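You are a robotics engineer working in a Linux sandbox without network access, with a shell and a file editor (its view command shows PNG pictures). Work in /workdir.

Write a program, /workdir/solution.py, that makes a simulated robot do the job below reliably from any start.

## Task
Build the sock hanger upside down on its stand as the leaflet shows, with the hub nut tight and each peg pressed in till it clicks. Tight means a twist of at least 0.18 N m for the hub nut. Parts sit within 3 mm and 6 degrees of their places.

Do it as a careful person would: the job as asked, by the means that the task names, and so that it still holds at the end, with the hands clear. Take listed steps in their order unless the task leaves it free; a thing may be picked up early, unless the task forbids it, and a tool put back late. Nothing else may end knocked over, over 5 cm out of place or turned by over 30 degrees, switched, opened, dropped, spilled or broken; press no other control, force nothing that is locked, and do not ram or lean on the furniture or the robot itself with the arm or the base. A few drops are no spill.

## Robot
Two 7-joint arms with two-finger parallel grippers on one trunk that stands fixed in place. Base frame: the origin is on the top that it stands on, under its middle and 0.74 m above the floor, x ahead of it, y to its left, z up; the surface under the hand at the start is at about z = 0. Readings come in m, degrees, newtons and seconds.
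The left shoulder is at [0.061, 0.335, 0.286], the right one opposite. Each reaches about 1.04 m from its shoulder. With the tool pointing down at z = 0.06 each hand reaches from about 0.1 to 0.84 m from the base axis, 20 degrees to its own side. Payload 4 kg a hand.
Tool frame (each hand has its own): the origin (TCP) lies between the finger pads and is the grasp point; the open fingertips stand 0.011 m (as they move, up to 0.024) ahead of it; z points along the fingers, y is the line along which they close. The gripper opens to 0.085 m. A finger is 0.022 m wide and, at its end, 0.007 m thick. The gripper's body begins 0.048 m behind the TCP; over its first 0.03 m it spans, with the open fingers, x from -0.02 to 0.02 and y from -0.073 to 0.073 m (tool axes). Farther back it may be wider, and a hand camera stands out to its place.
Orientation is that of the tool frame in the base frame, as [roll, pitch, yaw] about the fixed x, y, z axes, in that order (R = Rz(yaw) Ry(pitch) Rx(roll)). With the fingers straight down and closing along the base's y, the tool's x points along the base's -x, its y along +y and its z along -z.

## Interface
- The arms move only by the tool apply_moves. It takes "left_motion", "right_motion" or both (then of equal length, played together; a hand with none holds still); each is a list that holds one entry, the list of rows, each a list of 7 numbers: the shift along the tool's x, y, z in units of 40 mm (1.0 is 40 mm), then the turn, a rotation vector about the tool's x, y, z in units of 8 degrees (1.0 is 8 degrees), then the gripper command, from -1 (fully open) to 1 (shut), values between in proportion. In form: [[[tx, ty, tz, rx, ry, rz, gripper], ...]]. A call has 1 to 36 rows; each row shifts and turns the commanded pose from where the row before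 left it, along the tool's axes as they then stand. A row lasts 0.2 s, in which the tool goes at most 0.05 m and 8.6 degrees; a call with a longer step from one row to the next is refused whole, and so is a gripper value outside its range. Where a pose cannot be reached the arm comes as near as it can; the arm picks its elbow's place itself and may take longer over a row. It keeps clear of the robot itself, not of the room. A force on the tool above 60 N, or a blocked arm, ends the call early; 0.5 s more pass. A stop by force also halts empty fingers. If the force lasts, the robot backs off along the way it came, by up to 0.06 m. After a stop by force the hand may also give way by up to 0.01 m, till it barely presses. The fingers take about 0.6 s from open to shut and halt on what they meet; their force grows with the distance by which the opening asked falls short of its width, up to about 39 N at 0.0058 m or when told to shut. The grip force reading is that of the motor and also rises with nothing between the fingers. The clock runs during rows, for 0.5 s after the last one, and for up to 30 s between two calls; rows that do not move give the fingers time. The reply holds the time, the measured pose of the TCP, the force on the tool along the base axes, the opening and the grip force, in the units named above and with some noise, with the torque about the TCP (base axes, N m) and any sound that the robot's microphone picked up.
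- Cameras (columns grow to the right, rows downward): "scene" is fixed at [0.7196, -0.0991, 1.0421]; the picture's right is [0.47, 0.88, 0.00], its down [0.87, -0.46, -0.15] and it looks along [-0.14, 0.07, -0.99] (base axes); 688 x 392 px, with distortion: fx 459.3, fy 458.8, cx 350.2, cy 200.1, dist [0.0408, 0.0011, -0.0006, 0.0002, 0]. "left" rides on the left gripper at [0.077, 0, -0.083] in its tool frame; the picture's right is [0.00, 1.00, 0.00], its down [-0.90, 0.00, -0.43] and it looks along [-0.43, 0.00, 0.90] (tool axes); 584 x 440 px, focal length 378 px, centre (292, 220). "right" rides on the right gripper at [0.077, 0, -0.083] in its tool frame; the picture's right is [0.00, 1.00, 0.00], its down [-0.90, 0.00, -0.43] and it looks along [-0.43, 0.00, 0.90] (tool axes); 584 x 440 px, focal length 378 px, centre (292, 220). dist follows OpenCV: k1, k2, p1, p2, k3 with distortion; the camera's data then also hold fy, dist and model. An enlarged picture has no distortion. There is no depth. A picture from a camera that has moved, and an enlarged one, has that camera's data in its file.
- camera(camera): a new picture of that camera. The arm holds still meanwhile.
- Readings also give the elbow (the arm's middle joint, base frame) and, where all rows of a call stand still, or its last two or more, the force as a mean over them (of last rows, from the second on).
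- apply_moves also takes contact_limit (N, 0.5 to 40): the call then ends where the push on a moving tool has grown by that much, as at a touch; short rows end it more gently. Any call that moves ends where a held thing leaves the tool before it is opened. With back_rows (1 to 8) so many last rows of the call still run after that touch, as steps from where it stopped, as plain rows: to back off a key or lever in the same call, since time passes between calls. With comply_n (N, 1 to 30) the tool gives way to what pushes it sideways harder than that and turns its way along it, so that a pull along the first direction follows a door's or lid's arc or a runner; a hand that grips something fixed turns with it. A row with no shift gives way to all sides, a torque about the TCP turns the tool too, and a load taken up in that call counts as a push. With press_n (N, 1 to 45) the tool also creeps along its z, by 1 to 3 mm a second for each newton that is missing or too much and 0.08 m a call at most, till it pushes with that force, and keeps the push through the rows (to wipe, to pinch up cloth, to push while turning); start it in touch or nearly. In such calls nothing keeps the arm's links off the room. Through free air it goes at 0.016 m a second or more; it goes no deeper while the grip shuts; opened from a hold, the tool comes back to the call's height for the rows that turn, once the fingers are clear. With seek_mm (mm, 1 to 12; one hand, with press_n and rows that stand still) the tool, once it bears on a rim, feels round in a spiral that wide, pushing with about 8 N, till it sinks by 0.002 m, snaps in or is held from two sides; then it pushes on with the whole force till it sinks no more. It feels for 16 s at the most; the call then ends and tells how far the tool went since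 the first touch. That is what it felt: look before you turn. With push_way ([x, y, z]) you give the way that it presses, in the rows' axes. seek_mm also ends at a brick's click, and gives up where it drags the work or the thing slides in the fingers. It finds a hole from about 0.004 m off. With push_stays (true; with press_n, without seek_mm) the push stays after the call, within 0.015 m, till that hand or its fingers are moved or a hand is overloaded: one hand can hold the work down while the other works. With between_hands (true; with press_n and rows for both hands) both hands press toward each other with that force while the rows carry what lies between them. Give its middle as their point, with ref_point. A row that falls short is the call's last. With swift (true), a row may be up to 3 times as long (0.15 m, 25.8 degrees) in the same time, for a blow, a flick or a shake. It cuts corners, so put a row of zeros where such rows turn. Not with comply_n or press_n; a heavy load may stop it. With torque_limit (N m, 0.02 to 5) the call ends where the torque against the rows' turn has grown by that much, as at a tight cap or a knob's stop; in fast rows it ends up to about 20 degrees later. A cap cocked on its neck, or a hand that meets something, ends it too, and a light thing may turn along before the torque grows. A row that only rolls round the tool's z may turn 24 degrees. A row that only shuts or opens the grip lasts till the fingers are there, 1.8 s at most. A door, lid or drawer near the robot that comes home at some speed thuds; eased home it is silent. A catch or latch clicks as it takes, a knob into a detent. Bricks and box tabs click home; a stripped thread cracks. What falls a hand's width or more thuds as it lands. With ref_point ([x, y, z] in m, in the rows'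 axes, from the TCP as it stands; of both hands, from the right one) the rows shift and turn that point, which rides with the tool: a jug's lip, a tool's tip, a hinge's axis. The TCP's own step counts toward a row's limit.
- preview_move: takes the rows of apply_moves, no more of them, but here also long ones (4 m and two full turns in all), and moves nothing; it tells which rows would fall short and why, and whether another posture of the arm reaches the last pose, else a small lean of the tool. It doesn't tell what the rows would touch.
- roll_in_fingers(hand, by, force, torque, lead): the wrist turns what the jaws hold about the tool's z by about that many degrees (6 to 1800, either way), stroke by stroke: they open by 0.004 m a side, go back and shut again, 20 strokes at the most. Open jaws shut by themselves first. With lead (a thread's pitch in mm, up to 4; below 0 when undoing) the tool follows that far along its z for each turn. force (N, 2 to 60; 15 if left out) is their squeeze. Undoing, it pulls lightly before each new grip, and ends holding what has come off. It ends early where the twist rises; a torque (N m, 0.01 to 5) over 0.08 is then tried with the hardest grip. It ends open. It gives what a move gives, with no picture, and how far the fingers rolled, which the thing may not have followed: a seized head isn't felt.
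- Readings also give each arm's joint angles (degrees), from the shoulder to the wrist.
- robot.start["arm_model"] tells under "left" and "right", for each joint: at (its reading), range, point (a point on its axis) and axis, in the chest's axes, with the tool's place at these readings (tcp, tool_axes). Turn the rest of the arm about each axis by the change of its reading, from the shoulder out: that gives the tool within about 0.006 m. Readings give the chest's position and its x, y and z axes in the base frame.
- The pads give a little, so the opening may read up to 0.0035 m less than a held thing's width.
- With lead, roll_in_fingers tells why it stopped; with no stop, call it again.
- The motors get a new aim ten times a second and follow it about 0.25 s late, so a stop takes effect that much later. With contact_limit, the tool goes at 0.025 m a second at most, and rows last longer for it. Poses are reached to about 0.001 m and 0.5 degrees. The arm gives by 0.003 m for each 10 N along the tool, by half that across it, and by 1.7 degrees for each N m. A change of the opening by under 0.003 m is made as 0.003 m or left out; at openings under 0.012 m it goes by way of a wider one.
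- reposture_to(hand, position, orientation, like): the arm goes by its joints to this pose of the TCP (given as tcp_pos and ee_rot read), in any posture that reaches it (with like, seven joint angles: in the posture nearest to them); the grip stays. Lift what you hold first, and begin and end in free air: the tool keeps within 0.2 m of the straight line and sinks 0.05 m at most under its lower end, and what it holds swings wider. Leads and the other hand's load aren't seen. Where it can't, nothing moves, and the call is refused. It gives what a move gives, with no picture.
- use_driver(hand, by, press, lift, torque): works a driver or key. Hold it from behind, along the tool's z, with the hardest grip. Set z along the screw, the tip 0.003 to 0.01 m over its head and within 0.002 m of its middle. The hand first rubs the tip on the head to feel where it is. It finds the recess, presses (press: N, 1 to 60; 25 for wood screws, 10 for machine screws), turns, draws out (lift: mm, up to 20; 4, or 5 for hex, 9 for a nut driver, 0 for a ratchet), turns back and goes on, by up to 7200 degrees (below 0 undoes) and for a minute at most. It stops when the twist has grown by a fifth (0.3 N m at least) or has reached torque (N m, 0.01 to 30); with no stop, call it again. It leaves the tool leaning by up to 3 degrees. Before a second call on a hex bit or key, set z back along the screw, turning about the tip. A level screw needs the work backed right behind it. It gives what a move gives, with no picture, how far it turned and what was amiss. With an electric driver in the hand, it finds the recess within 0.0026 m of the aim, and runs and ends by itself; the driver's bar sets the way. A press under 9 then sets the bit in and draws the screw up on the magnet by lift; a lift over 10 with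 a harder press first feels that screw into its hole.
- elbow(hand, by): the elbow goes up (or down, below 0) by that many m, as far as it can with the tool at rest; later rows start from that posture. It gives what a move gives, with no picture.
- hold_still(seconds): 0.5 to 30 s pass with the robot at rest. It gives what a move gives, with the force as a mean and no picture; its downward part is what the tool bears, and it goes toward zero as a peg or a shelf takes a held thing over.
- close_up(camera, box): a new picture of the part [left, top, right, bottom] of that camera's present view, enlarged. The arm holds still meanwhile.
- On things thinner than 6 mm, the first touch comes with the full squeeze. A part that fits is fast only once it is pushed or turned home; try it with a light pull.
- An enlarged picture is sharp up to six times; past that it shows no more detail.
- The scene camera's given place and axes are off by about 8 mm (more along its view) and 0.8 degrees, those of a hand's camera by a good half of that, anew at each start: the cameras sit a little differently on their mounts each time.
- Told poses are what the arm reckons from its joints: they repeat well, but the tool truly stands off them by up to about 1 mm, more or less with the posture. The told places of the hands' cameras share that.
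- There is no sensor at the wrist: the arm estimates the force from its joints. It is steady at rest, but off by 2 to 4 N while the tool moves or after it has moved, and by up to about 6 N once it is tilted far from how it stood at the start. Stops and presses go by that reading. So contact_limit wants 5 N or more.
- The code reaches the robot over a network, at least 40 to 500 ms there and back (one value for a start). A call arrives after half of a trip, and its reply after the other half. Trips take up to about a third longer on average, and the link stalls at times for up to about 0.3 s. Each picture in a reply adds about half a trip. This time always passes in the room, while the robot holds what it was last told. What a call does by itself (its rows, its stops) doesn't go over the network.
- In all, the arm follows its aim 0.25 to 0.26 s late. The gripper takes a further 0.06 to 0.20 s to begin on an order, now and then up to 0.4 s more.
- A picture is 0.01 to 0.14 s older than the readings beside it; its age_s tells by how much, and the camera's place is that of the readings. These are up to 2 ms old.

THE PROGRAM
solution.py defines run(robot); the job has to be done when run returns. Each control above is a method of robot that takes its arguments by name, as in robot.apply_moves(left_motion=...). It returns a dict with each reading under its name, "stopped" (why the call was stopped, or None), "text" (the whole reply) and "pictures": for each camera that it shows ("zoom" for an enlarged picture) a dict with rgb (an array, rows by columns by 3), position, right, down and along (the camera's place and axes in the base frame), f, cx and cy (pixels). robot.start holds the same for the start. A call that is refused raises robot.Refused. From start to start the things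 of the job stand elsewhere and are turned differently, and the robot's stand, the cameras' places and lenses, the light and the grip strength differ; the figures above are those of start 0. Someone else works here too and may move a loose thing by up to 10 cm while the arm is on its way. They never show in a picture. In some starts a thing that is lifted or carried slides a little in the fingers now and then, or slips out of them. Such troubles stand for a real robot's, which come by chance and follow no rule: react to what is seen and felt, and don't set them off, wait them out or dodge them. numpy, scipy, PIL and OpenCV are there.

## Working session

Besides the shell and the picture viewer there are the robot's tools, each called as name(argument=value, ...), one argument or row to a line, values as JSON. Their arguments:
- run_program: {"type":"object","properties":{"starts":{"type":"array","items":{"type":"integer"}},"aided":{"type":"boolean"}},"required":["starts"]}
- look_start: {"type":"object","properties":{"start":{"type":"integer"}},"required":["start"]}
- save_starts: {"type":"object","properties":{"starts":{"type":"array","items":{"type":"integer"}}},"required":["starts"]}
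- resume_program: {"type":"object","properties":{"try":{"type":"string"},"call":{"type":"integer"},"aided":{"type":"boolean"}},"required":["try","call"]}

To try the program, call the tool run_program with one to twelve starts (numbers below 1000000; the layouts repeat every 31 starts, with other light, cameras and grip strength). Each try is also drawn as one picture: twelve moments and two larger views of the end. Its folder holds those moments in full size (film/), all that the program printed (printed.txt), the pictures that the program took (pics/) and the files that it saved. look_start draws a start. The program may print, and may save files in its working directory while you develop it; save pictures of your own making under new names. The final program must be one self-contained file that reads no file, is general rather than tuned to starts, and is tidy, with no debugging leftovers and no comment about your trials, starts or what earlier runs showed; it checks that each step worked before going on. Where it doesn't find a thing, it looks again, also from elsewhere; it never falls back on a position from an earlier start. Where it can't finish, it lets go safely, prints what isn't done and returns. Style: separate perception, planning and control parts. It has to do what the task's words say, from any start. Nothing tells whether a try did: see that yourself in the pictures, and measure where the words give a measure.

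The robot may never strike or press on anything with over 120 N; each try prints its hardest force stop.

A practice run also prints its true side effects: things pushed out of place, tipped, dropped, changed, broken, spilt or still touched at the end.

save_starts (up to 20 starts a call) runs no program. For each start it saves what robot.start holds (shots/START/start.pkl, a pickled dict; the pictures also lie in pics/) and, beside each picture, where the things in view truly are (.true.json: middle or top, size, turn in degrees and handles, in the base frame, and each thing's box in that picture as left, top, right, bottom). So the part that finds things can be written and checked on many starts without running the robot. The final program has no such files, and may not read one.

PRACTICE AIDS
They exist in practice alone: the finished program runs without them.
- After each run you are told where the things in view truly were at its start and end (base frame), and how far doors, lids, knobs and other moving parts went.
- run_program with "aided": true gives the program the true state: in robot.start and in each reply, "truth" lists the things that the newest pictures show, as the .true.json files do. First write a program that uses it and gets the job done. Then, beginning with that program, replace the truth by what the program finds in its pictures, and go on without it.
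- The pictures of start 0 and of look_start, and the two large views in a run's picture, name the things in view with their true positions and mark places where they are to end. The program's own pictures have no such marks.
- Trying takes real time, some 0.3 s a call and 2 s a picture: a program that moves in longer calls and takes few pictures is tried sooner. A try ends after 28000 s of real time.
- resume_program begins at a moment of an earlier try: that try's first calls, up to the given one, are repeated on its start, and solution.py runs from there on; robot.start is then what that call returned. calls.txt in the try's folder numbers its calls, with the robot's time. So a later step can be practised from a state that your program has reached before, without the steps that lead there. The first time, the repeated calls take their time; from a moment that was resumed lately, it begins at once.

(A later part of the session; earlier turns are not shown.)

```bash
cd /workdir; wc -l src/*.py; ls runs | tail -8; cat runs/023_start14/printed.txt; dev/tr 023_start14 0 30
```

```text
   229 src/a_geometry.py
   171 src/b_models.py
   419 src/c_perception.py
   426 src/d_planning.py
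   232 src/e_control.py
   873 src/f_job.py
  2350 total
fake11t
fake1t
fake3
fake5
fake5t
fake6
fake7
fake9
[20 40s] Trying again: the right camera did not find the stand.
[28 55s] Trying again: the right camera did not find the stand.
[36 69s] Trying again: the right camera did not find the stand.
[44 83s] Trying again: the right camera did not find the stand.
[52 97s] Trying again: the right camera did not find the stand.
[60 111s] Trying again: the right camera did not find the stand.
[68 125s] Trying again: the right camera did not find the stand.
[76 140s] Trying again: the right camera did not find the stand.
[76 140s] Stopped because the right camera did not find the stand.
[77 144s] Not done: fit 4 x arm, fit 1 x hub nut, fit 4 x yellow peg, fit 4 x red peg, tighten the hub nut, see that all pegs stand upright.
calls 77, t 144, cpu 14
 0 0.0 find_the_bench ()
 1 2.6 # L mv9 +2.6s <450.0 420.7 330.6 y-120.1 t0> g85.3 F[0, 0, -1] q-28,14,-18,87,4,80,129 
 2 5.4 # R mv9 +2.8s <449.5 -419.3 330.5 y120.0 t0> g85.3 F[1, -2, 1] q-15,13,-2,88,0,80,133 
 3 5.4 # camera scene
 3 5.4 find_board -> (<494.8 -27.8 -8.2 y90.6 t1>, 0.8046)
 3 5.4 find_leaflet -> (<263.3 4.5 -9.3 y86.6 t1>, 0.1617)
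 3 5.4 find_parts -> (14)
 3 5.4 calibrate (left)
 4 11.1 # L mv11 +5.7s <495.0 -27.8 200.7 y-129.9 t0> g85.3 F[0, 1, 0] q27,42,-26,69,18,73,78 
 5 11.1 # camera left
 6 15.2 # L mv12 +4.1s <494.4 -27.8 200.9 y-40.1 t0> g85.3 F[0, 1, -2] q37,39,-4,70,3,71,-2 
 7 15.2 # camera left
 8 19.2 # L mv12 +4.0s <495.0 -28.2 200.9 y50.1 t0> g85.3 F[1, -1, -1] q48,40,17,70,-11,72,-82 
 9 19.2 # camera left
 10 21.8 # L mv5 +2.6s <448.4 11.3 196.5 y49.7 t26> g85.3 F[-1, -1, 1] q62,19,29,115,-28,24,-62 
 11 21.8 # camera left
 11 21.8 calibrate -> (<0.2 1.5 -0.3 y-1.1 t1>, <504.1 -9.5 -0.6 y91.2 t0>, <504.0 -9.7 75.4 y136.3 t0>, 0.6347)
 11 21.8 calibrate (right)
 12 26.4 # L mv10 +4.6s <450.5 420.6 330.1 y70.2 t0> g85.3 F[-1, -1, -3] q26,16,52,89,-13,81,-43 
 13 29.7 # R mv11 +3.3s <503.6 -8.9 199.9 y129.8 t0> g85.3 F[1, -2, 0] q29,38,-12,73,8,70,88 
 14 29.7 # camera right
 15 33.6 # R mv12 +3.9s <503.9 -9.0 200.0 y40.0 t0> g85.3 F[1, -1, 0] q40,37,8,74,-5,69,8 
 16 33.6 # camera right
 17 37.7 # R mv12 +4.1s <503.7 -9.8 199.8 y-50.0 t0> g85.3 q52,39,31,75,-20,71,-71 
 18 37.7 # camera right
 19 40.2 # R mv5 +2.5s <454.7 -45.2 195.7 y-50.7 t27> g85.3 F[0, 0, 1] q69,20,43,118,-40,25,-48 
 20 40.2 # camera right
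 20 40.2 calibrate -> (<-1.4 -2.6 1.8 y0.4 t0>, <504.2 -17.4 1.6 y89.9 t0>, <504.2 -17.5 77.6 y134.8 t0>, 0.3779)
 20 40.2 PRINT Trying again: the right camera did not find the stand.
 20 40.2 calibrate (right)
 21 44.1 # R mv5 +3.9s <504.6 -10.1 199.6 y-50.1 t0> g85.3 F[-1, -1, 0] q54,40,33,74,-21,72,-70 
 22 44.1 # camera right
 23 48.0 # R mv12 +3.9s <503.7 -9.8 199.7 y40.2 t0> g85.3 F[-1, -2, 0] q41,37,9,74,-6,69,9 
 24 48.0 # camera right
 25 52.0 # R mv12 +4.0s <504.0 -9.3 200.0 y130.0 t0> g85.3 F[0, 0, 2] q29,38,-13,74,8,69,88 
 26 52.0 # camera right
 27 54.6 # R mv5 +2.6s <455.3 -45.0 195.6 y129.2 t27> g85.3 F[2, 0, 1] q16,19,-24,116,23,21,73 
 28 54.6 # camera right
 28 54.6 calibrate -> (<-4.3 -2.9 5.8 y-0.4 t1>, <504.2 -0.4 -3.3 y90.8 t0>, <504.4 -0.4 72.7 y135.8 t0>, 0.4257)
 28 54.6 PRINT Trying again: the right camera did not find the stand.
 28 54.6 calibrate (right)
 29 58.2 # R mv5 +3.6s <503.3 -9.8 199.8 y129.8 t0> g85.3 F[-1, 0, 1] q29,38,-12,74,8,69,88 
 30 58.2 # camera right
```

```bash
cd /workdir; cat src/a_geometry.py src/b_models.py
```

```text
"""Build the sock hanger on its stand: four arms, the hub nut, four yellow and four red pegs.

Arms are laid on the hub pins and the nut is screwed down by one hand. Each peg is picked up
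by one hand and passed to the other, which holds it end on and presses it in.

Parts of this file: geometry, models, perception, planning, control and the job itself.
Poses are 4 x 4 matrices; lengths are in m unless marked as mm; angles are in degrees.
"""
import itertools
from collections import deque
from contextlib import suppress
from dataclasses import dataclass, field
from functools import lru_cache

import cv2
import numpy as np
from scipy.ndimage import gaussian_filter1d
from scipy.spatial import ConvexHull
from scipy.spatial.transform import Rotation

# =============================================================================
# Geometry
# =============================================================================

MM = 0.001
UP = np.array([0.0, 0.0, 1.0])
SAME = np.eye(4)


def unit(v):
    v = np.asarray(v, float)
    return v / np.maximum(np.linalg.norm(v, axis=-1, keepdims=True), 1e-12)


def pose(position=(0, 0, 0), axes=None):
    result = np.eye(4)
    result[:3, 3] = position
    if axes is not None:
        result[:3, :3] = axes
    return result


def shift(x=0.0, y=0.0, z=0.0):
    return pose((x, y, z))


def turn(axis, degrees):
    """Rotation about the x, y or z axis."""
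    result = np.eye(4)
    i, j = {"x": (1, 2), "y": (2, 0), "z": (0, 1)}[axis]
    cos, sin = np.cos(np.radians(degrees)), np.sin(np.radians(degrees))
    result[[i, i, j, j], [i, j, i, j]] = cos, -sin, sin, cos
    return result


def twist(six):
    """Pose from a shift and a rotation vector in degrees."""
    return pose(six[:3], Rotation.from_rotvec(six[3:6], degrees=True).as_matrix())


def untwist(a):
    return np.concatenate([a[:3, 3], Rotation.from_matrix(a[:3, :3]).as_rotvec(degrees=True)])


def frame(position, z, x):
    """Pose with the given z axis and an x axis as near as can be to x."""
    z = unit(z)
    x = unit(np.asarray(x, float) - z * np.dot(x, z))
    return pose(position, np.column_stack([x, np.cross(z, x), z]))


def inverse(a):
    return np.linalg.inv(a)


def apply(a, points):
    return np.asarray(points, float) @ a[:3, :3].T + a[:3, 3]


def heading(degrees):
    return np.array([np.cos(np.radians(degrees)), np.sin(np.radians(degrees)), 0.0])


def yaw_of(v):
    return float(np.degrees(np.arctan2(v[1], v[0])))


def wrap(degrees, period=360.0):
    return (degrees + period / 2) % period - period / 2


def flat_pose(position, yaw):
    return pose(position) @ turn("z", yaw)


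def tool_down(position, yaw):
    return frame(position, -UP, heading(yaw))


def distance(a, b):
    return float(np.linalg.norm(a[:3, 3] - b[:3, 3]))


def spacing_on_plan(a, b):
    return float(np.linalg.norm(a[:2, 3] - b[:2, 3]))


def angle(a, b):
    """Degrees between the orientations of two poses."""
    return float(np.degrees(np.arccos(np.clip(((a[:3, :3] * b[:3, :3]).sum() - 1) / 2, -1, 1))))


def angle_between(u, v):
    return float(np.degrees(np.arccos(np.clip(unit(u) @ unit(v), -1, 1))))


def ramp(values, low, high):
    return np.clip((values - low) / (high - low), 0, 1)


def box(x0, x1, y0, y1, z0, z1):
    """Corners of a box given in mm."""
    return np.array(list(itertools.product((x0, x1), (y0, y1), (z0, z1))), float) * MM


def lathe(*profile, x=0.0, y=0.0, sides=24):
    """Corners of a convex round body about an upright axis, from (radius, z) pairs in mm."""
    t = np.linspace(0, 2 * np.pi, sides, endpoint=False)
    return np.vstack([np.column_stack([x + r * np.cos(t), y + r * np.sin(t), np.full(sides, z)])
                      for r, z in profile]) * MM


def prism(half_width, *outline):
    """Corners of a body that extends along x, from (y, z) pairs in mm."""
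    return np.array([(x, y, z) for x in (-half_width, half_width) for y, z in outline]) * MM


def fourfold(corners):
    return [apply(turn("z", 90 * k), corners) for k in range(4)]


def padded(tables):
    """Stacks tables of unequal length by repeating their rows."""
    length = max(len(table) for table in tables)
    return np.array([np.resize(table, (length, table.shape[1])) for table in tables])


class Solid:
    """A set of convex bodies, kept as corners and face planes."""

    def __init__(self, corners, planes=None):
        if planes is None:
            planes = [np.unique(ConvexHull(body).equations.round(7), axis=0) for body in corners]
        self.corners = corners if isinstance(corners, np.ndarray) else padded(corners)
        self.planes = planes if isinstance(planes, np.ndarray) else padded(planes)

    @staticmethod
    def union(solids):
        return Solid([body for s in solids for body in s.corners], [body for s in solids for body in s.planes])

    def some(self, which):
        return Solid(self.corners[which], self.planes[which])

    def ranges(self, points):
        """For each body and point, a lower bound of their distance."""
        return (self.planes[..., :3] @ np.reshape(points, (-1, 3)).T + self.planes[..., 3:]).max(axis=1)

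    def near(self, point, radius):
        return self.some(self.ranges(point)[:, 0] < radius)

    def at(self, place):
        normals = self.planes[..., :3] @ place[:3, :3].T
        offsets = self.planes[..., 3] - normals @ place[:3, 3]
        return Solid(apply(place, self.corners), np.dstack([normals, offsets]))

    def beyond(self, other):
        """For each pair of bodies, how far the other's lies outside the best face of this one's."""
        heights = self.planes[..., :3].reshape(-1, 3) @ other.corners.reshape(-1, 3).T
        heights = heights.reshape(self.planes.shape[:2] + other.corners.shape[:2]).min(axis=3)
        return (heights + self.planes[..., 3:]).max(axis=1)

    def gap(self, other):
        """A lower bound of the distance between two solids; below 0 where they overlap."""
        if not len(self.corners):
            return np.inf
        return float(np.maximum(self.beyond(other), other.beyond(self).T).min())

    def hides(self, points, eye):
        """Which of the points lie behind or inside one of the bodies, as seen from eye."""
        normals = self.planes[..., :3]
        height = normals @ points.T + self.planes[..., 3:] + 0.1 * MM
        slope = normals @ (eye - points).T
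        reach = -height / np.where(np.abs(slope) < 1e-12, 1e-12, slope)
        enter = np.where(slope < 0, reach, 0.0).max(axis=1)
        leave = np.where(slope >= 0, reach, 1.0).min(axis=1)
        return (np.maximum(enter, 0) < np.minimum(leave, 1)).any(axis=0)


class Shape:
    """The edges of convex bodies and of bores in them (x, y, z, radius in mm, and facing)."""

    def __init__(self, bodies, bores=(), spacing=1.0 * MM, outline_only=False):
        self.solid, self.spacing, self.outline_only, edges = Solid(bodies), spacing, outline_only, []
        for corners in bodies:
            hull = ConvexHull(corners)
            normals = hull.equations[:, :3]
            for i, others in enumerate(hull.neighbors):
                for k, j in enumerate(others):
                    if j > i and normals[i] @ normals[j] < 0.9999:
                        a, b = corners[np.delete(hull.simplices[i], k)]
                        edges.append((a, b, normals[i], normals[j]))
        for x, y, z, radius, facing in bores:
            rim = lathe((radius, z), x=x, y=y, sides=16)
            edges += [(a, b, facing * UP, -facing * UP) for a, b in zip(rim, np.roll(rim, 1, axis=0))]
        self.starts, self.ends, self.normals_a, self.normals_b = np.transpose(edges, (1, 0, 2))

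    def visible_edges(self, eye):
        """Points and directions along the outlines and sharp edges that show from eye."""
        ways = unit(eye - (self.starts + self.ends) / 2)
        cos_a, cos_b = (self.normals_a * ways).sum(1), (self.normals_b * ways).sum(1)
        smooth = ((self.normals_a * self.normals_b).sum(1) > 0.9) | self.outline_only
        shown = np.flatnonzero(np.where(smooth, cos_a * cos_b < 0, np.maximum(cos_a, cos_b) > 0.25))
        spans = self.ends[shown] - self.starts[shown]
        counts = np.ceil(np.linalg.norm(spans, axis=1) / self.spacing).astype(int)
        which = np.repeat(np.arange(len(shown)), counts)
        share = (np.arange(len(which)) - (np.cumsum(counts) - counts)[which] + 0.5) / counts[which]
        points = self.starts[shown][which] + spans[which] * share[:, None]
        seen = ~self.solid.hides(points, eye)
        return points[seen], unit(spans)[which][seen]


# =============================================================================
# Models of the kit, of what stands around it and of the gripper (tables in mm)
# =============================================================================

# The board's origin is on the table under the hub; its x runs toward the two peg rails.
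BOARD_TOP, STAND_TOP = 12 * MM, 76 * MM
SLAB = box(-350, 350, -165, 165, 0, 12)
RAILS = [box(x - 13, x + 13, -111, 134, 12, 23.5) for x in (185.3, 250.3)]
WALLS = [apply(turn("z", 45), wall) for wall in fourfold(box(36.3, 130, -6, 6, 12, 76))]
BOARD = Shape([SLAB] + RAILS + WALLS, spacing=5 * MM)
GROUND = Solid([box(-2000, 2000, -2000, 2000, -50, 0), SLAB] + RAILS)
STAND = Solid(WALLS + [lathe((radius, low), (radius, high), sides=8)
                       for radius, low, high in ((12, 12, 68), (38, 68, 87), (4.5, 76, 95.5))])
HUB_ON_BOARD = shift(z=STAND_TOP) @ turn("z", 45)
HUB_PLAY = 4.9  # how far the hub can turn in its stand, either way

# The hub's origin is the middle of its disc's top; its x runs through a pin.
HUB = Shape([lathe((36, -4.5), (36, 0), sides=48), lathe((4, 0), (4, 18.5), (3, 19.5), sides=12)]
            + fourfold(box(10.7, 23.8, 10.7, 23.8, 0, 9.2))
            + fourfold(lathe((3, 0), (3, 10), (2, 11), x=21, sides=12)), spacing=1.5 * MM)

# The leaflet's origin is the middle of its lower edge; it leans back along its y.
SHEET_ON_LEAFLET = shift(z=4 * MM) @ turn("x", 60)
SHEET = apply(SHEET_ON_LEAFLET, box(-210, 210, 0, 300, -1, 0))
EASEL = Solid([np.vstack([SHEET, box(-210, 210, 0, 193, 0, 1)])])
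PRINTED_STROKES = np.array([(77, 113, 175, 15), (175, 113, 77, 15), (-90, 43, 45, 75), (-55, 120, 7, 23),
                            (-93, 178, -7, 205), (-72, 218, -32, 165), (-201, 8, 201, 8), (-201, 140, 201, 140),
                            (-201, 8, -201, 271), (-100, 8, -100, 271), (201, 8, 201, 271)]) * MM

# An arm's x runs outward, from its pin hole to its middle and outer peg holes.
PIN_HOLE, MIDDLE_HOLE, OUTER_HOLE = -50.7, -3.6, 46.4
ARM_BODY = box(-60.5, 60.5, -10, 10, -6, 6)
ARM_ON_HUB = shift(x=(21 - PIN_HOLE) * MM, z=6 * MM)

# The nut's origin is the middle of its underside.
NUT_ON_HUB, NUT_ON_STUD = shift(z=12 * MM), shift(z=19 * MM)
THREAD_PITCH_MM = 1.25

# A peg's z runs from its jaws to its stem; its flat flanks face along y.
PEG_HALF_LENGTH, PEG_COLLAR, PEG_STEM = 33.5 * MM, 24.4 * MM, 9.1 * MM
PEG_WEDGE = 15 * MM  # across its sloping faces
PEG_BODY = np.array([(sx * half, sy * 6.05, z) for half, z in ((3.1, -33.5), (5.75, -22.9), (8, 21.4))
                     for sx in (-1, 1) for sy in (-1, 1)]) * MM
PEG_BODIES = [PEG_BODY, lathe((8.25, 21.4), (8.25, 24.4)), lathe((2.9, 24.4), (2.9, 32.7), (2.1, 33.5), sides=16)]
STANDING_PEG = Shape(PEG_BODIES[:2], outline_only=True)


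@dataclass(frozen=True, eq=False)
class Kind:
    """A kind of part.

    footprint: length and width of its patch of colour from above.
    lies: its resting poses in a level frame at that patch's middle, x along its length.
    grips: tool poses in its own frame with which it can be fitted, the best first.
    width: its width between the jaws in such a grip.
    leeway: how far (m, degrees) a hold may be from such a grip.
    """

    name: str
    count: int
    shape: Shape
    solid: Solid
    footprint: tuple
    lies: tuple
    grips: tuple
    width: float
    leeway: tuple


def peg_kind(name):
    return Kind(name, 4, Shape(PEG_BODIES),
                Solid([PEG_BODY, lathe((8.4, 21.4), (8.4, 24.4), sides=8), box(-2.9, 2.9, -2.9, 2.9, 24.4, 33.5)]),
                footprint=(61 * MM, 13 * MM),
                lies=tuple(turn("z", end) @ turn("y", 87) @ turn("z", roll) @ shift(z=2 * MM)
                           for end in (0, 180) for roll in (0, 90)),
                grips=tuple(shift(z=depth * MM) @ turn("z", flip)
                            for depth in (-33.5, -27, -37.5, -41.5, -20, -8) for flip in (0, 180)),
                width=12.1 * MM, leeway=(12 * MM, 20))


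ARM = Kind("arm", 4, Shape([ARM_BODY], [(x, 0, 6, 3.55, 1) for x in (PIN_HOLE, MIDDLE_HOLE, OUTER_HOLE)]),
           Solid([ARM_BODY]), footprint=(121 * MM, 20 * MM), lies=(SAME, turn("z", 180), turn("x", 90)),
           grips=tuple(tool_down((x * MM, 0, 20.5 * MM), 180) for x in (0, 12, -8)),
           width=20 * MM, leeway=(10 * MM, 18))
NUT = Kind("hub nut", 1,
           Shape([lathe((29, 0), (29, 2.2), sides=48), lathe((14, 2.2), (14, 19), (12, 21), sides=32)]),
           Solid([lathe((30, 0), (30, 2.2), sides=8), lathe((14.5, 2.2), (14.5, 21), sides=8)]),
           footprint=(58 * MM, 58 * MM), lies=(shift(z=-6 * MM), turn("x", 180) @ shift(z=-13 * MM)),
           grips=tuple(tool_down((0, 0, 28.5 * MM), yaw) for yaw in range(0, 360, 45)),
           width=28 * MM, leeway=(2 * MM, 4))
YELLOW_PEG, RED_PEG = peg_kind("yellow peg"), peg_kind("red peg")
KINDS = (ARM, NUT, YELLOW_PEG, RED_PEG)
PEG_HOLES = {YELLOW_PEG: MIDDLE_HOLE * MM, RED_PEG: OUTER_HOLE * MM}


@dataclass(eq=False)
class Part:
    kind: Kind
    pose: np.ndarray
    score: float = 1.0

    def solid(self):
        return self.kind.solid.at(self.pose)

    def level_frame(self):
        """A level frame at the part's middle, x along its length."""
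        place = self.pose @ inverse(self.kind.lies[0])
        return flat_pose(place[:3, 3], yaw_of(place[:3, 0]))


@dataclass(eq=False)
class Load:
    """A part between the jaws: its pose in the tool's frame and the width at which it is held."""

    kind: Kind
    in_hand: np.ndarray
    width: float


def arm_seat(hub, index):
    return hub @ turn("z", 90 * index) @ ARM_ON_HUB


def peg_seat(arm, kind):
    return arm @ shift(x=PEG_HOLES[kind], z=6 * MM + PEG_COLLAR) @ turn("x", 180)


def seat_on(hub, kind, index):
    """Where a part belongs in the finished hanger."""
    if kind is NUT:
        return hub @ NUT_ON_HUB
    return arm_seat(hub, index) if kind is ARM else peg_seat(arm_seat(hub, index), kind)


HANGER = Solid.union([kind.solid.at(seat_on(SAME, kind, index)) for kind in KINDS for index in range(kind.count)])
CROSS = Shape([apply(arm_seat(SAME, index), ARM_BODY) for index in range(4)], spacing=2 * MM)

TRUNK = Solid([lathe((75, 0), (75, 500), sides=8)])
FULL_OPENING = 85 * MM
CAMERA_ON_TOOL = pose((0.077, 0, -0.083), np.column_stack([(0, 1, 0), (-0.9027, 0, -0.4303), (-0.4303, 0, 0.9027)]))
FINGERS = slice(10)


def fingertip(opening):
    """How far the fingertips stand ahead of the TCP."""
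    return float(np.sqrt((57.5 * MM) ** 2 - (opening / 2 - 5.5 * MM) ** 2)) - 32.8 * MM


def gripper(opening):
    return gripper_for_mm(round(opening / MM))


@lru_cache(maxsize=None)
def gripper_for_mm(opening):
    """The fingers with their links, then the gripper's body, the wrist and the camera."""
    y, z = opening / 2, fingertip(opening * MM) / MM
    crank = np.radians(33.8) - np.arcsin((y - 5) / 57.1)
    knee_y, knee_z = 30.6 + 31.8 * np.cos(crank), -83.4 + 31.8 * np.sin(crank)
    one_side = [prism(11, (y, z), (y + 7, z), (y + 7, z - 38), (y, z - 38)),
                prism(10, (y + 7, z - 5.5), (y + 11, z - 5.5), (y + 14, z - 9), (y + 14, z - 38), (y + 7, z - 38)),
                prism(13.5, (y + 2, z - 38), (y + 14, z - 36), (y + 30, z - 46), (y + 32, z - 56), (y + 2, z - 50)),
                prism(13.5, (y + 20, z - 50), (y + 32, z - 49), (knee_y + 8, knee_z), (knee_y, knee_z - 8),
                      (knee_y - 8, knee_z)),
                prism(19.5, (y + 2, z - 40), (y + 13, z - 42), (19, -78), (7, -78))]
    return Solid([body * [1, side, 1] for body in one_side for side in (1, -1)]
                 + [box(-20, 20, -37, 37, -98, -48), box(-14, 14, -62, 62, -92, -72),
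                    lathe((43, -140), (43, -94), sides=8), box(-56, -30, -21, 21, -121, -81),
                    lathe((60, -360), (46, -140), sides=8), box(35, 86, -47, 47, -165, -140),
                    box(40, 98, -25, 25, -120, -78)])
```

```bash
cd /workdir; cat src/c_perception.py
```

```text
# =============================================================================
# Perception
# =============================================================================

class View:
    """A picture, its camera, and the fingers that stand in it."""

    def __init__(self, picture, correction=SAME, opening=None):
        self.tones = picture["rgb"].astype(np.float32)
        axes = np.column_stack([picture[key] for key in ("right", "down", "along")])
        self.told = pose(picture["position"], Rotation.from_matrix(axes).as_matrix())
        self.pose = self.told @ correction
        self.focal = np.array([picture["f"], picture.get("fy", picture["f"])])
        self.centre = np.array([picture["cx"], picture["cy"]]) - 0.5
        self.dist = np.array(picture.get("dist", np.zeros(5)), float)
        self.tool = self.told @ inverse(CAMERA_ON_TOOL)
        self.fingers = [] if opening is None else [gripper(opening).some(FINGERS).at(self.tool)]

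    @property
    def eye(self):
        return self.pose[:3, 3]

    def pixels(self, local):
        """Pixels of points given in the camera's axes."""
        x, y = np.moveaxis(local[..., :2] / np.maximum(local[..., 2:], 0.01), -1, 0)
        k1, k2, p1, p2, k3 = self.dist
        r2 = x * x + y * y
        radial = 1 + r2 * (k1 + r2 * (k2 + r2 * k3))
        return np.stack([x * radial + 2 * p1 * x * y + p2 * (r2 + 2 * x * x),
                         y * radial + p1 * (r2 + 2 * y * y) + 2 * p2 * x * y], axis=-1) * self.focal + self.centre

    def project(self, points):
        return self.pixels(apply(inverse(self.pose), points))

    def contains(self, pixels, margin=0):
        size = np.array(self.tones.shape[1::-1])
        return ((pixels >= margin) & (pixels <= size - 1 - margin)).all(axis=-1)

    def shows(self, points, hidden_by=()):
        points = np.reshape(points, (-1, 3))
        seen = self.contains(self.project(points), 3)
        for solid in self.fingers + list(hidden_by):
            seen &= ~solid.hides(points, self.eye)
        return seen

    def open_area(self, hidden_by):
        """Mask of the picture: 1 where none of the solids stands in the way."""
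        mask = np.ones(self.tones.shape[:2], np.float32)
        for solid in self.fingers + list(hidden_by):
            for corners in self.project(solid.corners):
                cv2.fillConvexPoly(mask, cv2.convexHull(np.clip(corners, -1e4, 1e4).astype(np.int32)), 0)
        return mask


def sample(image, pixels):
    """Values of an image at a two-dimensional table of pixels; 0 outside it."""
    return cv2.remap(image, pixels.astype(np.float32), None, cv2.INTER_LINEAR)


class Plan:
    """A level rectangle of the room, drawn to scale from one view."""

    def __init__(self, view, place, half_length, half_width, step):
        self.place, self.step = place @ shift(-half_length, -half_width), step
        columns, rows = np.meshgrid(np.arange(0, 2 * half_length, step), np.arange(0, 2 * half_width, step))
        self.pixels = view.project(apply(self.place, np.dstack([columns, rows, np.zeros_like(rows)])))

    def draw(self, image):
        return sample(image, self.pixels)

    def pose_at(self, row, column, yaw=0.0):
        return self.place @ shift(column * self.step, row * self.step) @ turn("z", yaw)


# ----- Fitting models to the edges in pictures -----

def find_edges(view, pixels, normals, reach):
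    """Offset along each normal of the clearest colour step within reach (px), and its strength."""
    blur = max(0.8, reach / 10)
    half = int(reach + 3 * blur) + 1
    steps = np.arange(-half, half + 1)
    along = normals[:, ::-1] * [1, -1]
    limit = np.array(view.tones.shape[1::-1]) - 1
    profile = np.mean([sample(view.tones, np.clip((pixels + along * side * blur)[:, None]
                                                  + normals[:, None] * steps[:, None], 0, limit))
                       for side in (-1.5, -0.5, 0.5, 1.5)], axis=0)
    slope = gaussian_filter1d(profile, blur, axis=1, order=1) * blur * 2.5 / (profile.mean(axis=1, keepdims=True) + 30)
    grey = slope.mean(axis=2, keepdims=True)
    strength = np.sqrt(grey[..., 0] ** 2 + 3 * ((slope - grey) ** 2).sum(axis=2))
    inner, offsets = strength[:, 1:-1], steps[1:-1]
    peak = (inner >= strength[:, :-2]) & (inner >= strength[:, 2:]) & (np.abs(offsets) <= reach)
    best = (np.sqrt(inner) * np.exp(-0.5 * (offsets / reach) ** 2) * peak).argmax(axis=1)
    rows = np.arange(len(best))
    before, at, after = (strength[rows, best + k] for k in range(3))
    fine = np.clip(0.5 * (before - after) / np.minimum(before - 2 * at + after, -1e-9), -0.5, 0.5)
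    return offsets[best] + fine, at * peak[rows, best]


class Sight:
    """The edges of one shape as they should show in one view, and the picture's edges near them."""

    def __init__(self, view, shape, hidden_by=()):
        self.view, self.shape, self.hidden_by = view, shape, hidden_by

    def lay_out(self, local):
        """Takes the shape's pose in the camera's axes; returns the pixels of its edges."""
        points, ways = self.shape.visible_edges(inverse(local)[:3, 3])
        seen = self.view.shows(apply(self.view.pose @ local, points), self.hidden_by)
        self.points = points[seen]
        pixels = self.view.pixels(apply(local, self.points))
        ahead = self.view.pixels(apply(local, self.points + ways[seen] * 0.1 * MM))
        self.normals = unit(ahead - pixels)[:, ::-1] * [1, -1]
        return pixels

    def match(self, local, reach):
        pixels = self.lay_out(local)
        self.found, self.strength, self.slack = pixels, np.zeros(0), np.zeros(0)
        if len(pixels):
            reach = float(np.clip(reach * self.view.focal[0] / max(local[2, 3], 0.05), 2.0, 80.0))
            offsets, self.strength = find_edges(self.view, pixels, self.normals, reach)
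            self.found, self.slack = pixels + self.normals * offsets[:, None], np.full(len(pixels), reach / 4)

    def misses(self, local):
        return ((self.view.pixels(apply(local, self.points)) - self.found) * self.normals).sum(axis=1)


def fit_edges(sights, locals_of, spread, reaches):
    """Finds the parameters, about 0 within spread, that bring the shapes onto their edges.

    locals_of gives each shape's pose in its camera's axes; reaches (mm) narrow the search step
    by step. Returns the parameters and the share of the expected edges that were found.
    """
    spread = np.asarray(spread, float)
    x = np.zeros(len(spread))

    def misses(values):
        return np.concatenate([sight.misses(local) for sight, local in zip(sights, locals_of(values))])

    for reach in reaches:
        for sight, local in zip(sights, locals_of(x)):
            sight.match(local, reach * MM)
        strength = np.concatenate([sight.strength for sight in sights])
        slack = np.concatenate([sight.slack for sight in sights])
        if len(strength) < 25:
            return x, 0.0
        base = misses(x)
        slopes = np.column_stack([(misses(x + way * spread * 1e-3) - base) / 1e-3 for way in np.eye(len(x))])
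        trust, step = np.minimum(strength / 0.25, 1) ** 2 / (4 * slack) ** 2, np.zeros(len(x))
        for leniency in (4, 2, 1.4, 1, 1, 1):
            weights = trust / (1 + ((base + slopes @ step) / (slack * leniency)) ** 2) ** 2
            step = -np.linalg.solve(slopes.T @ (slopes * weights[:, None]) + np.eye(len(x)),
                                    slopes.T @ (weights * base) + x / spread)
        x = x + step * spread
    return x, float(((np.abs(misses(x)) < 2 * slack) * np.minimum(strength / 0.15, 1)).mean())


FAR, NEAR, FINE = (20, 14, 10, 7, 5, 4, 3), (6, 4.5, 3, 2, 1.5, 1, 0.7, 0.5), (3, 2, 1.5, 1, 0.7, 0.5, 0.5)


def fit_pose(views, shape, guess, spread, reaches=FINE, hidden_by=(), axes=None):
    """Fits a pose near guess. spread holds three shifts (mm) and three turns, along the given
    axes or else the shape's own. Returns the pose and its score."""
    about = guess if axes is None else pose(guess[:3, 3], axes[:3, :3])
    rest = inverse(about) @ guess
    lefts = [inverse(view.pose) @ about for view in views]
    x, score = fit_edges([Sight(view, shape, hidden_by) for view in views],
                         lambda values: [left @ twist(values) @ rest for left in lefts],
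                         np.maximum(spread, 1e-3) * [MM, MM, MM, 1, 1, 1], reaches)
    return about @ twist(x) @ rest, score


def search_pose(view, shape, guess, half_range, step, yaws=(0,), hidden_by=()):
    """Of the level shifts and turns of guess, the one whose edges the picture supports best."""
    local = inverse(view.pose) @ guess
    sight = Sight(view, shape, hidden_by)
    if not len(sight.lay_out(local)):
        return guess
    blur = max(1.0, 0.6 * step * view.focal[0] / local[2, 3])
    smooth = cv2.GaussianBlur(np.log(view.tones + 20), (0, 0), blur)
    slope_x, slope_y = (cv2.Sobel(smooth, cv2.CV_32F, *order, scale=blur / 3.2) for order in ((1, 0), (0, 1)))
    offsets = np.arange(-half_range, half_range + step / 2, step)
    shifts = np.array(list(itertools.product(offsets, offsets, [0.0])))
    best, best_support = guess, -1.0
    for yaw in yaws:
        pixels = view.project(apply(guess @ turn("z", yaw), sight.points) + shifts[:, None])
        across = sample(slope_x, pixels) * sight.normals[:, :1] + sample(slope_y, pixels) * sight.normals[:, 1:]
        support = np.sqrt(np.minimum(np.linalg.norm(across, axis=2), 0.6)).mean(axis=1)
        if support.max() > best_support:
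            best, best_support = pose(shifts[support.argmax()]) @ guess @ turn("z", yaw), support.max()
    return best


# ----- The board, the leaflet and the cameras' true places -----

def bar_kernel(length, width, border, yaw, step):
    """Filter for a turned rectangle: the means over it and over a border round it."""
    half = int(np.hypot(length / 2 + border, width / 2 + border) / step) + 1
    y, x = np.mgrid[-half:half + 1, -half:half + 1] * step
    cos, sin = heading(yaw)[:2]
    outside = np.maximum(np.abs(x * cos + y * sin) - length / 2, np.abs(y * cos - x * sin) - width / 2)
    inner = ramp(outside, step / 2, -step / 2)
    outer = ramp(outside, border + step / 2, border - step / 2) - inner
    return (inner / inner.sum()).astype(np.float32), (outer / outer.sum()).astype(np.float32)


def find_board(view):
    """The brown board on the pale table, from the scene camera. Returns its pose and score."""
    plan = Plan(view, shift(0.5, 0, BOARD_TOP), 0.7, 0.8, 8 * MM)
    warmth = plan.draw(np.log((view.tones[..., 0] + 8) / (view.tones[..., 1] + 8)).clip(-0.1, 0.4))
    best, best_support = None, -1.0
    for yaw in range(0, 180, 3):
        inner, outer = bar_kernel(0.70, 0.33, 0.03, yaw, plan.step)
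        support = cv2.filter2D(warmth, -1, inner - outer, borderType=cv2.BORDER_CONSTANT)
        if support.max() > best_support:
            best, best_support = plan.pose_at(*np.unravel_index(support.argmax(), support.shape), yaw), support.max()
    return max((fit_pose([view], BOARD, best @ shift(z=-BOARD_TOP) @ turn("z", flip), (15, 15, 12, 0.7, 0.7, 3), FAR)
                for flip in (0, 180)), key=lambda fit: fit[1])


def find_leaflet(view, board):
    """The printed sheet that leans behind the board. Returns its pose and score."""
    light = np.log(view.tones.mean(axis=2) + 20)
    paper = cv2.morphologyEx(light, cv2.MORPH_CLOSE, np.ones((9, 9), np.uint8))
    ink = ramp(paper - light, 0.04, 0.5) * ramp(paper - np.percentile(light, 80), -0.9, -0.5)
    ink = (ink * view.open_area([BOARD.solid.at(board)])).astype(np.float32)
    strokes = np.linspace(PRINTED_STROKES[:, :2], PRINTED_STROKES[:, 2:], 14).reshape(-1, 2)
    strokes = apply(SHEET_ON_LEAFLET, np.column_stack([strokes, np.zeros(len(strokes))]))

    def best_of(places, blur):
        evidence = cv2.GaussianBlur(ink, (0, 0), blur) - cv2.GaussianBlur(ink, (0, 0), 4 * blur)
        support = sample(evidence, view.project([apply(place, strokes) for place in places])).mean(axis=1)
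        return places[support.argmax()], float(support.max())

    rough, _ = best_of([board @ turn("z", side) @ flat_pose((x, y, 0), yaw) for side in (0, 180)
                        for yaw in range(-15, 16, 3) for x in np.arange(-0.25, 0.25, 0.012)
                        for y in np.arange(0.165, 0.32, 0.012)], 2.0)
    steps = np.arange(-0.012, 0.013, 0.003)
    return best_of([rough @ flat_pose((x, y, 0), yaw) for x in steps for y in steps for yaw in range(-3, 4)], 1.0)


def calibrate(views, board):
    """Fits a hand camera's place on its mount to several views of the stand.

    Returns the camera's correction, the poses of board and hub, and the score.
    """
    hub = search_pose(views[0], HUB, board @ HUB_ON_BOARD, 32 * MM, 2 * MM)
    board = flat_pose([*hub[:2, 3], 0], yaw_of(board[:3, 0]))
    sights = [Sight(view, shape) for view in views for shape in (BOARD, HUB)]
    lefts = [inverse(view.told) for view in views]

    def unpack(x):
        placed = board @ flat_pose(x[6:9], x[9])
        return twist(x[:6]), placed, placed @ HUB_ON_BOARD @ flat_pose((x[10], x[11], 0), x[12])

    def locals_of(x):
        correction, *placed = unpack(x)
        return [inverse(correction) @ left @ place for left in lefts for place in placed]

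    spread = [5 * MM] * 3 + [0.6] * 3 + [6 * MM, 6 * MM, 3 * MM, 1.0] + [0.5 * MM, 0.5 * MM, 2.0]
    x, score = fit_edges(sights, locals_of, spread, (16, 12, 9, 6, 4, 3, 2, 1.5, 1, 0.7))
    return (*unpack(x), score)


# ----- Loose parts -----

def colour_maps(tones, on_board):
    """For each kind of part, how much each pixel has its colour, from 0 to 1.

    The lit wood of the board serves to take out the colour cast of light and camera.
    """
    chroma, brightness = -np.diff(np.log(tones + 6), axis=2), tones.max(axis=2)
    wood = chroma[on_board & (brightness > 100)]
    if len(wood) > 500:
        chroma = chroma - np.median(wood, axis=0) + np.float32((0.35, 0.5))
    warm, sunny, lit = chroma[..., 0], chroma[..., 1], ramp(brightness, 22, 36)
    golden = sunny + 0.14 * ramp(brightness, 190, 250)
    return {ARM: lit * ramp(warm, -0.04, -0.2) * ramp(sunny, 0.55, 0.4),
            NUT: ramp(brightness, 60, 100) * ramp(np.hypot(warm - 0.12, sunny - 0.17), 0.28, 0.18),
            YELLOW_PEG: lit * ramp(golden - 1.9 * warm, 0.08, 0.22) * ramp(golden, 0.38, 0.5) * ramp(warm, -0.1, 0),
            RED_PEG: lit * ramp(warm - sunny, 0.12, 0.35) * ramp(sunny, 0.6, 0.45)}


def find_bars(patch, footprint, step):
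    """Rectangles of the given size in a map of one colour, as (row, column, yaw, support)."""
    length, width = np.divide(footprint, step)
    _, labels, stats, _ = cv2.connectedComponentsWithStats((patch > 0.4).astype(np.uint8))
    patch = patch * ((stats[labels, cv2.CC_STAT_AREA] < 6 * length * width) | (labels == 0))
    yaws = range(0, 180, 6)
    supports = np.array([cv2.filter2D(patch, -1, inner - 0.5 * outer, borderType=cv2.BORDER_CONSTANT)
                         for inner, outer in (bar_kernel(*footprint, 5 * MM, yaw, step) for yaw in yaws)])
    best = supports.max(axis=0)
    peaks = np.argwhere((best > 0.33) & (best >= cv2.dilate(best, np.ones((3, 3)))))
    unclaimed, bars = patch.copy(), []
    for row, column in sorted(peaks, key=lambda peak: -best[tuple(peak)]):
        yaw = yaws[supports[:, row, column].argmax()]
        outline = cv2.boxPoints(((float(column), float(row)), (length + 2, width + 1), yaw)).round().astype(np.int32)
        inside = cv2.fillConvexPoly(np.zeros(patch.shape, np.uint8), outline, 1) > 0
        if unclaimed[inside].sum() > 0.6 * patch[inside].sum():
            bars.append((row, column, yaw, float(best[row, column])))
            unclaimed[inside] = 0
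    return bars


def find_discs(patch, tones, usable, step):
    """White discs of the nut's size, lighter than what lies round them, as (row, column, yaw, support)."""
    half = int(34 * MM / step)
    y, x = np.mgrid[-half:half + 1, -half:half + 1] * step
    radius = np.hypot(x, y) + 1e-9
    disc = (radius < 26 * MM) / np.float32((radius < 26 * MM).sum())
    light = cv2.GaussianBlur(np.log(tones[..., 2] + 20), (0, 0), 0.8)
    slope_x, slope_y = (cv2.Sobel(light, cv2.CV_32F, *order) for order in ((1, 0), (0, 1)))
    weight = cv2.erode(usable, np.ones((5, 5))) / (np.hypot(slope_x, slope_y) + 0.15)
    rims = []
    for yaw in range(0, 360, 45):
        arc = np.exp(-0.5 * ((radius - 29 * MM) / (1.5 * MM)) ** 2)
        arc *= np.abs(wrap(np.degrees(np.arctan2(y, x)) - yaw)) <= 22.5
        cos, sin = heading(yaw)[:2]
        rims.append(-cv2.filter2D((slope_x * cos + slope_y * sin) * weight, -1, arc / arc.sum()))
    support = np.sort(rims, axis=0)[1:5].mean(axis=0) * ramp(cv2.filter2D(patch, -1, disc), 0.4, 0.8)
    peaks = (support > 0.45) & (support >= cv2.dilate(support, np.ones((half, half))))
    return [(row, column, 0.0, float(support[row, column])) for row, column in np.argwhere(peaks)]


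def find_parts(view, board, hidden_by, fitted=(), level=19 * MM):
    """Rough places of the loose parts in a view, taken to have their middles on the given level."""
    plan = Plan(view, board @ shift(y=0.04, z=level), 0.52, 0.3, 2 * MM)
    tones = plan.draw(cv2.GaussianBlur(view.tones, (0, 0), max(0.5, 0.6 * MM * view.focal[0] / view.eye[2])))
    usable = plan.draw(view.open_area(hidden_by))
    on_board = plan.draw(view.open_area([Solid([SLAB]).at(board)])) < 0.5
    parts = []
    for kind, colour in colour_maps(tones, on_board & (usable > 0.5)).items():
        patch = colour * usable * plan.draw(view.open_area([part.solid() for part in fitted if part.kind is kind]))
        if kind is NUT:
            hits = find_discs(patch, tones, usable, plan.step)
        else:
            hits = find_bars(patch, kind.footprint, plan.step)
        parts += [Part(kind, plan.pose_at(*place) @ kind.lies[0], support) for *place, support in hits]
    return parts


def free_fall(solid, ground):
    """How far a solid could drop; below 0 where it is sunk into the ground."""
    gap = ground.gap(solid)
    if gap < -3 * MM:
        return gap
    for drop in np.arange(3, 20, 3) * MM:
        lowered = ground.gap(solid.at(shift(z=-drop)))
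        if lowered < min(gap, 0) - 1 * MM:
            return drop + lowered
    return 18 * MM


def locate(views, rough, ground, hidden_by=()):
    """Tries the ways in which a roughly placed part may lie, fits the best and sets it on the ground."""
    kind, level, eye = rough.kind, rough.level_frame(), views[0].eye
    ground = ground.near(level[:3, 3], 0.15)
    # A peg is so slim that its size in the picture tells its height only roughly.
    doubt = 10 * MM if kind in PEG_HOLES else 4 * MM

    def lifted(place, rise):
        return pose((place[:3, 3] - eye) * rise / (place[2, 3] - eye[2])) @ place

    slides = [slide for slide in sorted(range(-48, 49, 8), key=abs) if abs(slide) * MM < 0.4 * kind.footprint[0]]
    rounds = [[lifted(level @ shift(x=slide * MM), rise * MM) for rise in (0, -11)] for slide in slides]
    rounds.insert(1, [lifted(level, -2 * MM) @ turn(axis, tip) for axis in "xy" for tip in (15, -15)])
    best, best_merit = rough.pose, -1.0
    for places in rounds:
        for place, lie in itertools.product(places, kind.lies):
            fitted, score = fit_pose(views, kind.shape, place @ lie, (4, 4, 4, 8, 8, 6), NEAR, hidden_by, level)
            fall = free_fall(kind.solid.at(fitted), ground)
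            merit = score - 0.7 * ramp(fall, -4 * MM, -12 * MM) - 0.4 * ramp(fall, doubt, doubt + 8 * MM)
            if merit > best_merit:
                best, best_merit = fitted, merit
        if best_merit > (0.9 if kind is ARM else 0.74):
            break
    best, score = fit_pose(views, kind.shape, best, (3, 3, 3, 6, 6, 6), FINE, hidden_by)
    fall = free_fall(kind.solid.at(best), ground)
    return Part(kind, lifted(best, -fall) if -6 * MM < fall < doubt + 3 * MM else best, score)


def fit_load(view, tool, load):
    """Where a held part sits in the jaws, allowing for its having slid. Returns the load and its score."""
    def edge_count(place):
        return len(Sight(view, load.kind.shape).lay_out(inverse(view.pose) @ place))

    enough_edges = 0.75 * edge_count(tool @ load.in_hand) + 1
    pads = shift(z=fingertip(load.width) - 6 * MM)
    slides = [(0, 0, 0)] + [(x, z, 0) for x in (0, -4, 4) for z in (0, 5, -5)]
    slides += itertools.product((0, -8, 8), (0, 8, -8), (-12, 12, -26, 26))
    best, best_score = load.in_hand, -1.0
    for count, (x, z, pitch) in enumerate(slides):
        guess = pads @ shift(x=x * MM, z=z * MM) @ turn("y", pitch) @ inverse(pads) @ load.in_hand
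        fitted, score = fit_pose([view], load.kind.shape, tool @ guess, (3, 0.8, 3, 1, 6, 1),
                                 NEAR if count else FINE, axes=tool)
        score *= min(edge_count(fitted) / enough_edges, 1)
        if score > best_score + 0.04:
            best, best_score = inverse(tool) @ fitted, score
        if count and best_score > 0.64:
            break
    return Load(load.kind, best, load.width), best_score


def fit_standing_peg(view, kind, seat, hidden_by):
    """A peg that stands in its hole, in which it may have turned and may lean."""
    foot = seat @ shift(z=PEG_COLLAR + PEG_STEM / 2)
    sight, rest = Sight(view, STANDING_PEG, hidden_by), inverse(foot) @ seat
    best = Part(kind, seat, -1.0)
    for count, lean in enumerate(sorted(itertools.product(range(-20, 21, 5), repeat=2), key=np.linalg.norm)):
        leaning = foot @ twist([0, 0, 0, *lean, 0])
        local = inverse(view.pose) @ leaning
        x, score = fit_edges([sight], lambda values: [local @ twist(values) @ rest],
                             [1 * MM, 1 * MM, 2 * MM, 3, 3, 10], NEAR[1:])
        if score > best.score:
            best = Part(kind, leaning @ twist(x) @ rest, score)
        if count >= 4 and best.score > 0.7:
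            break
    return best
```

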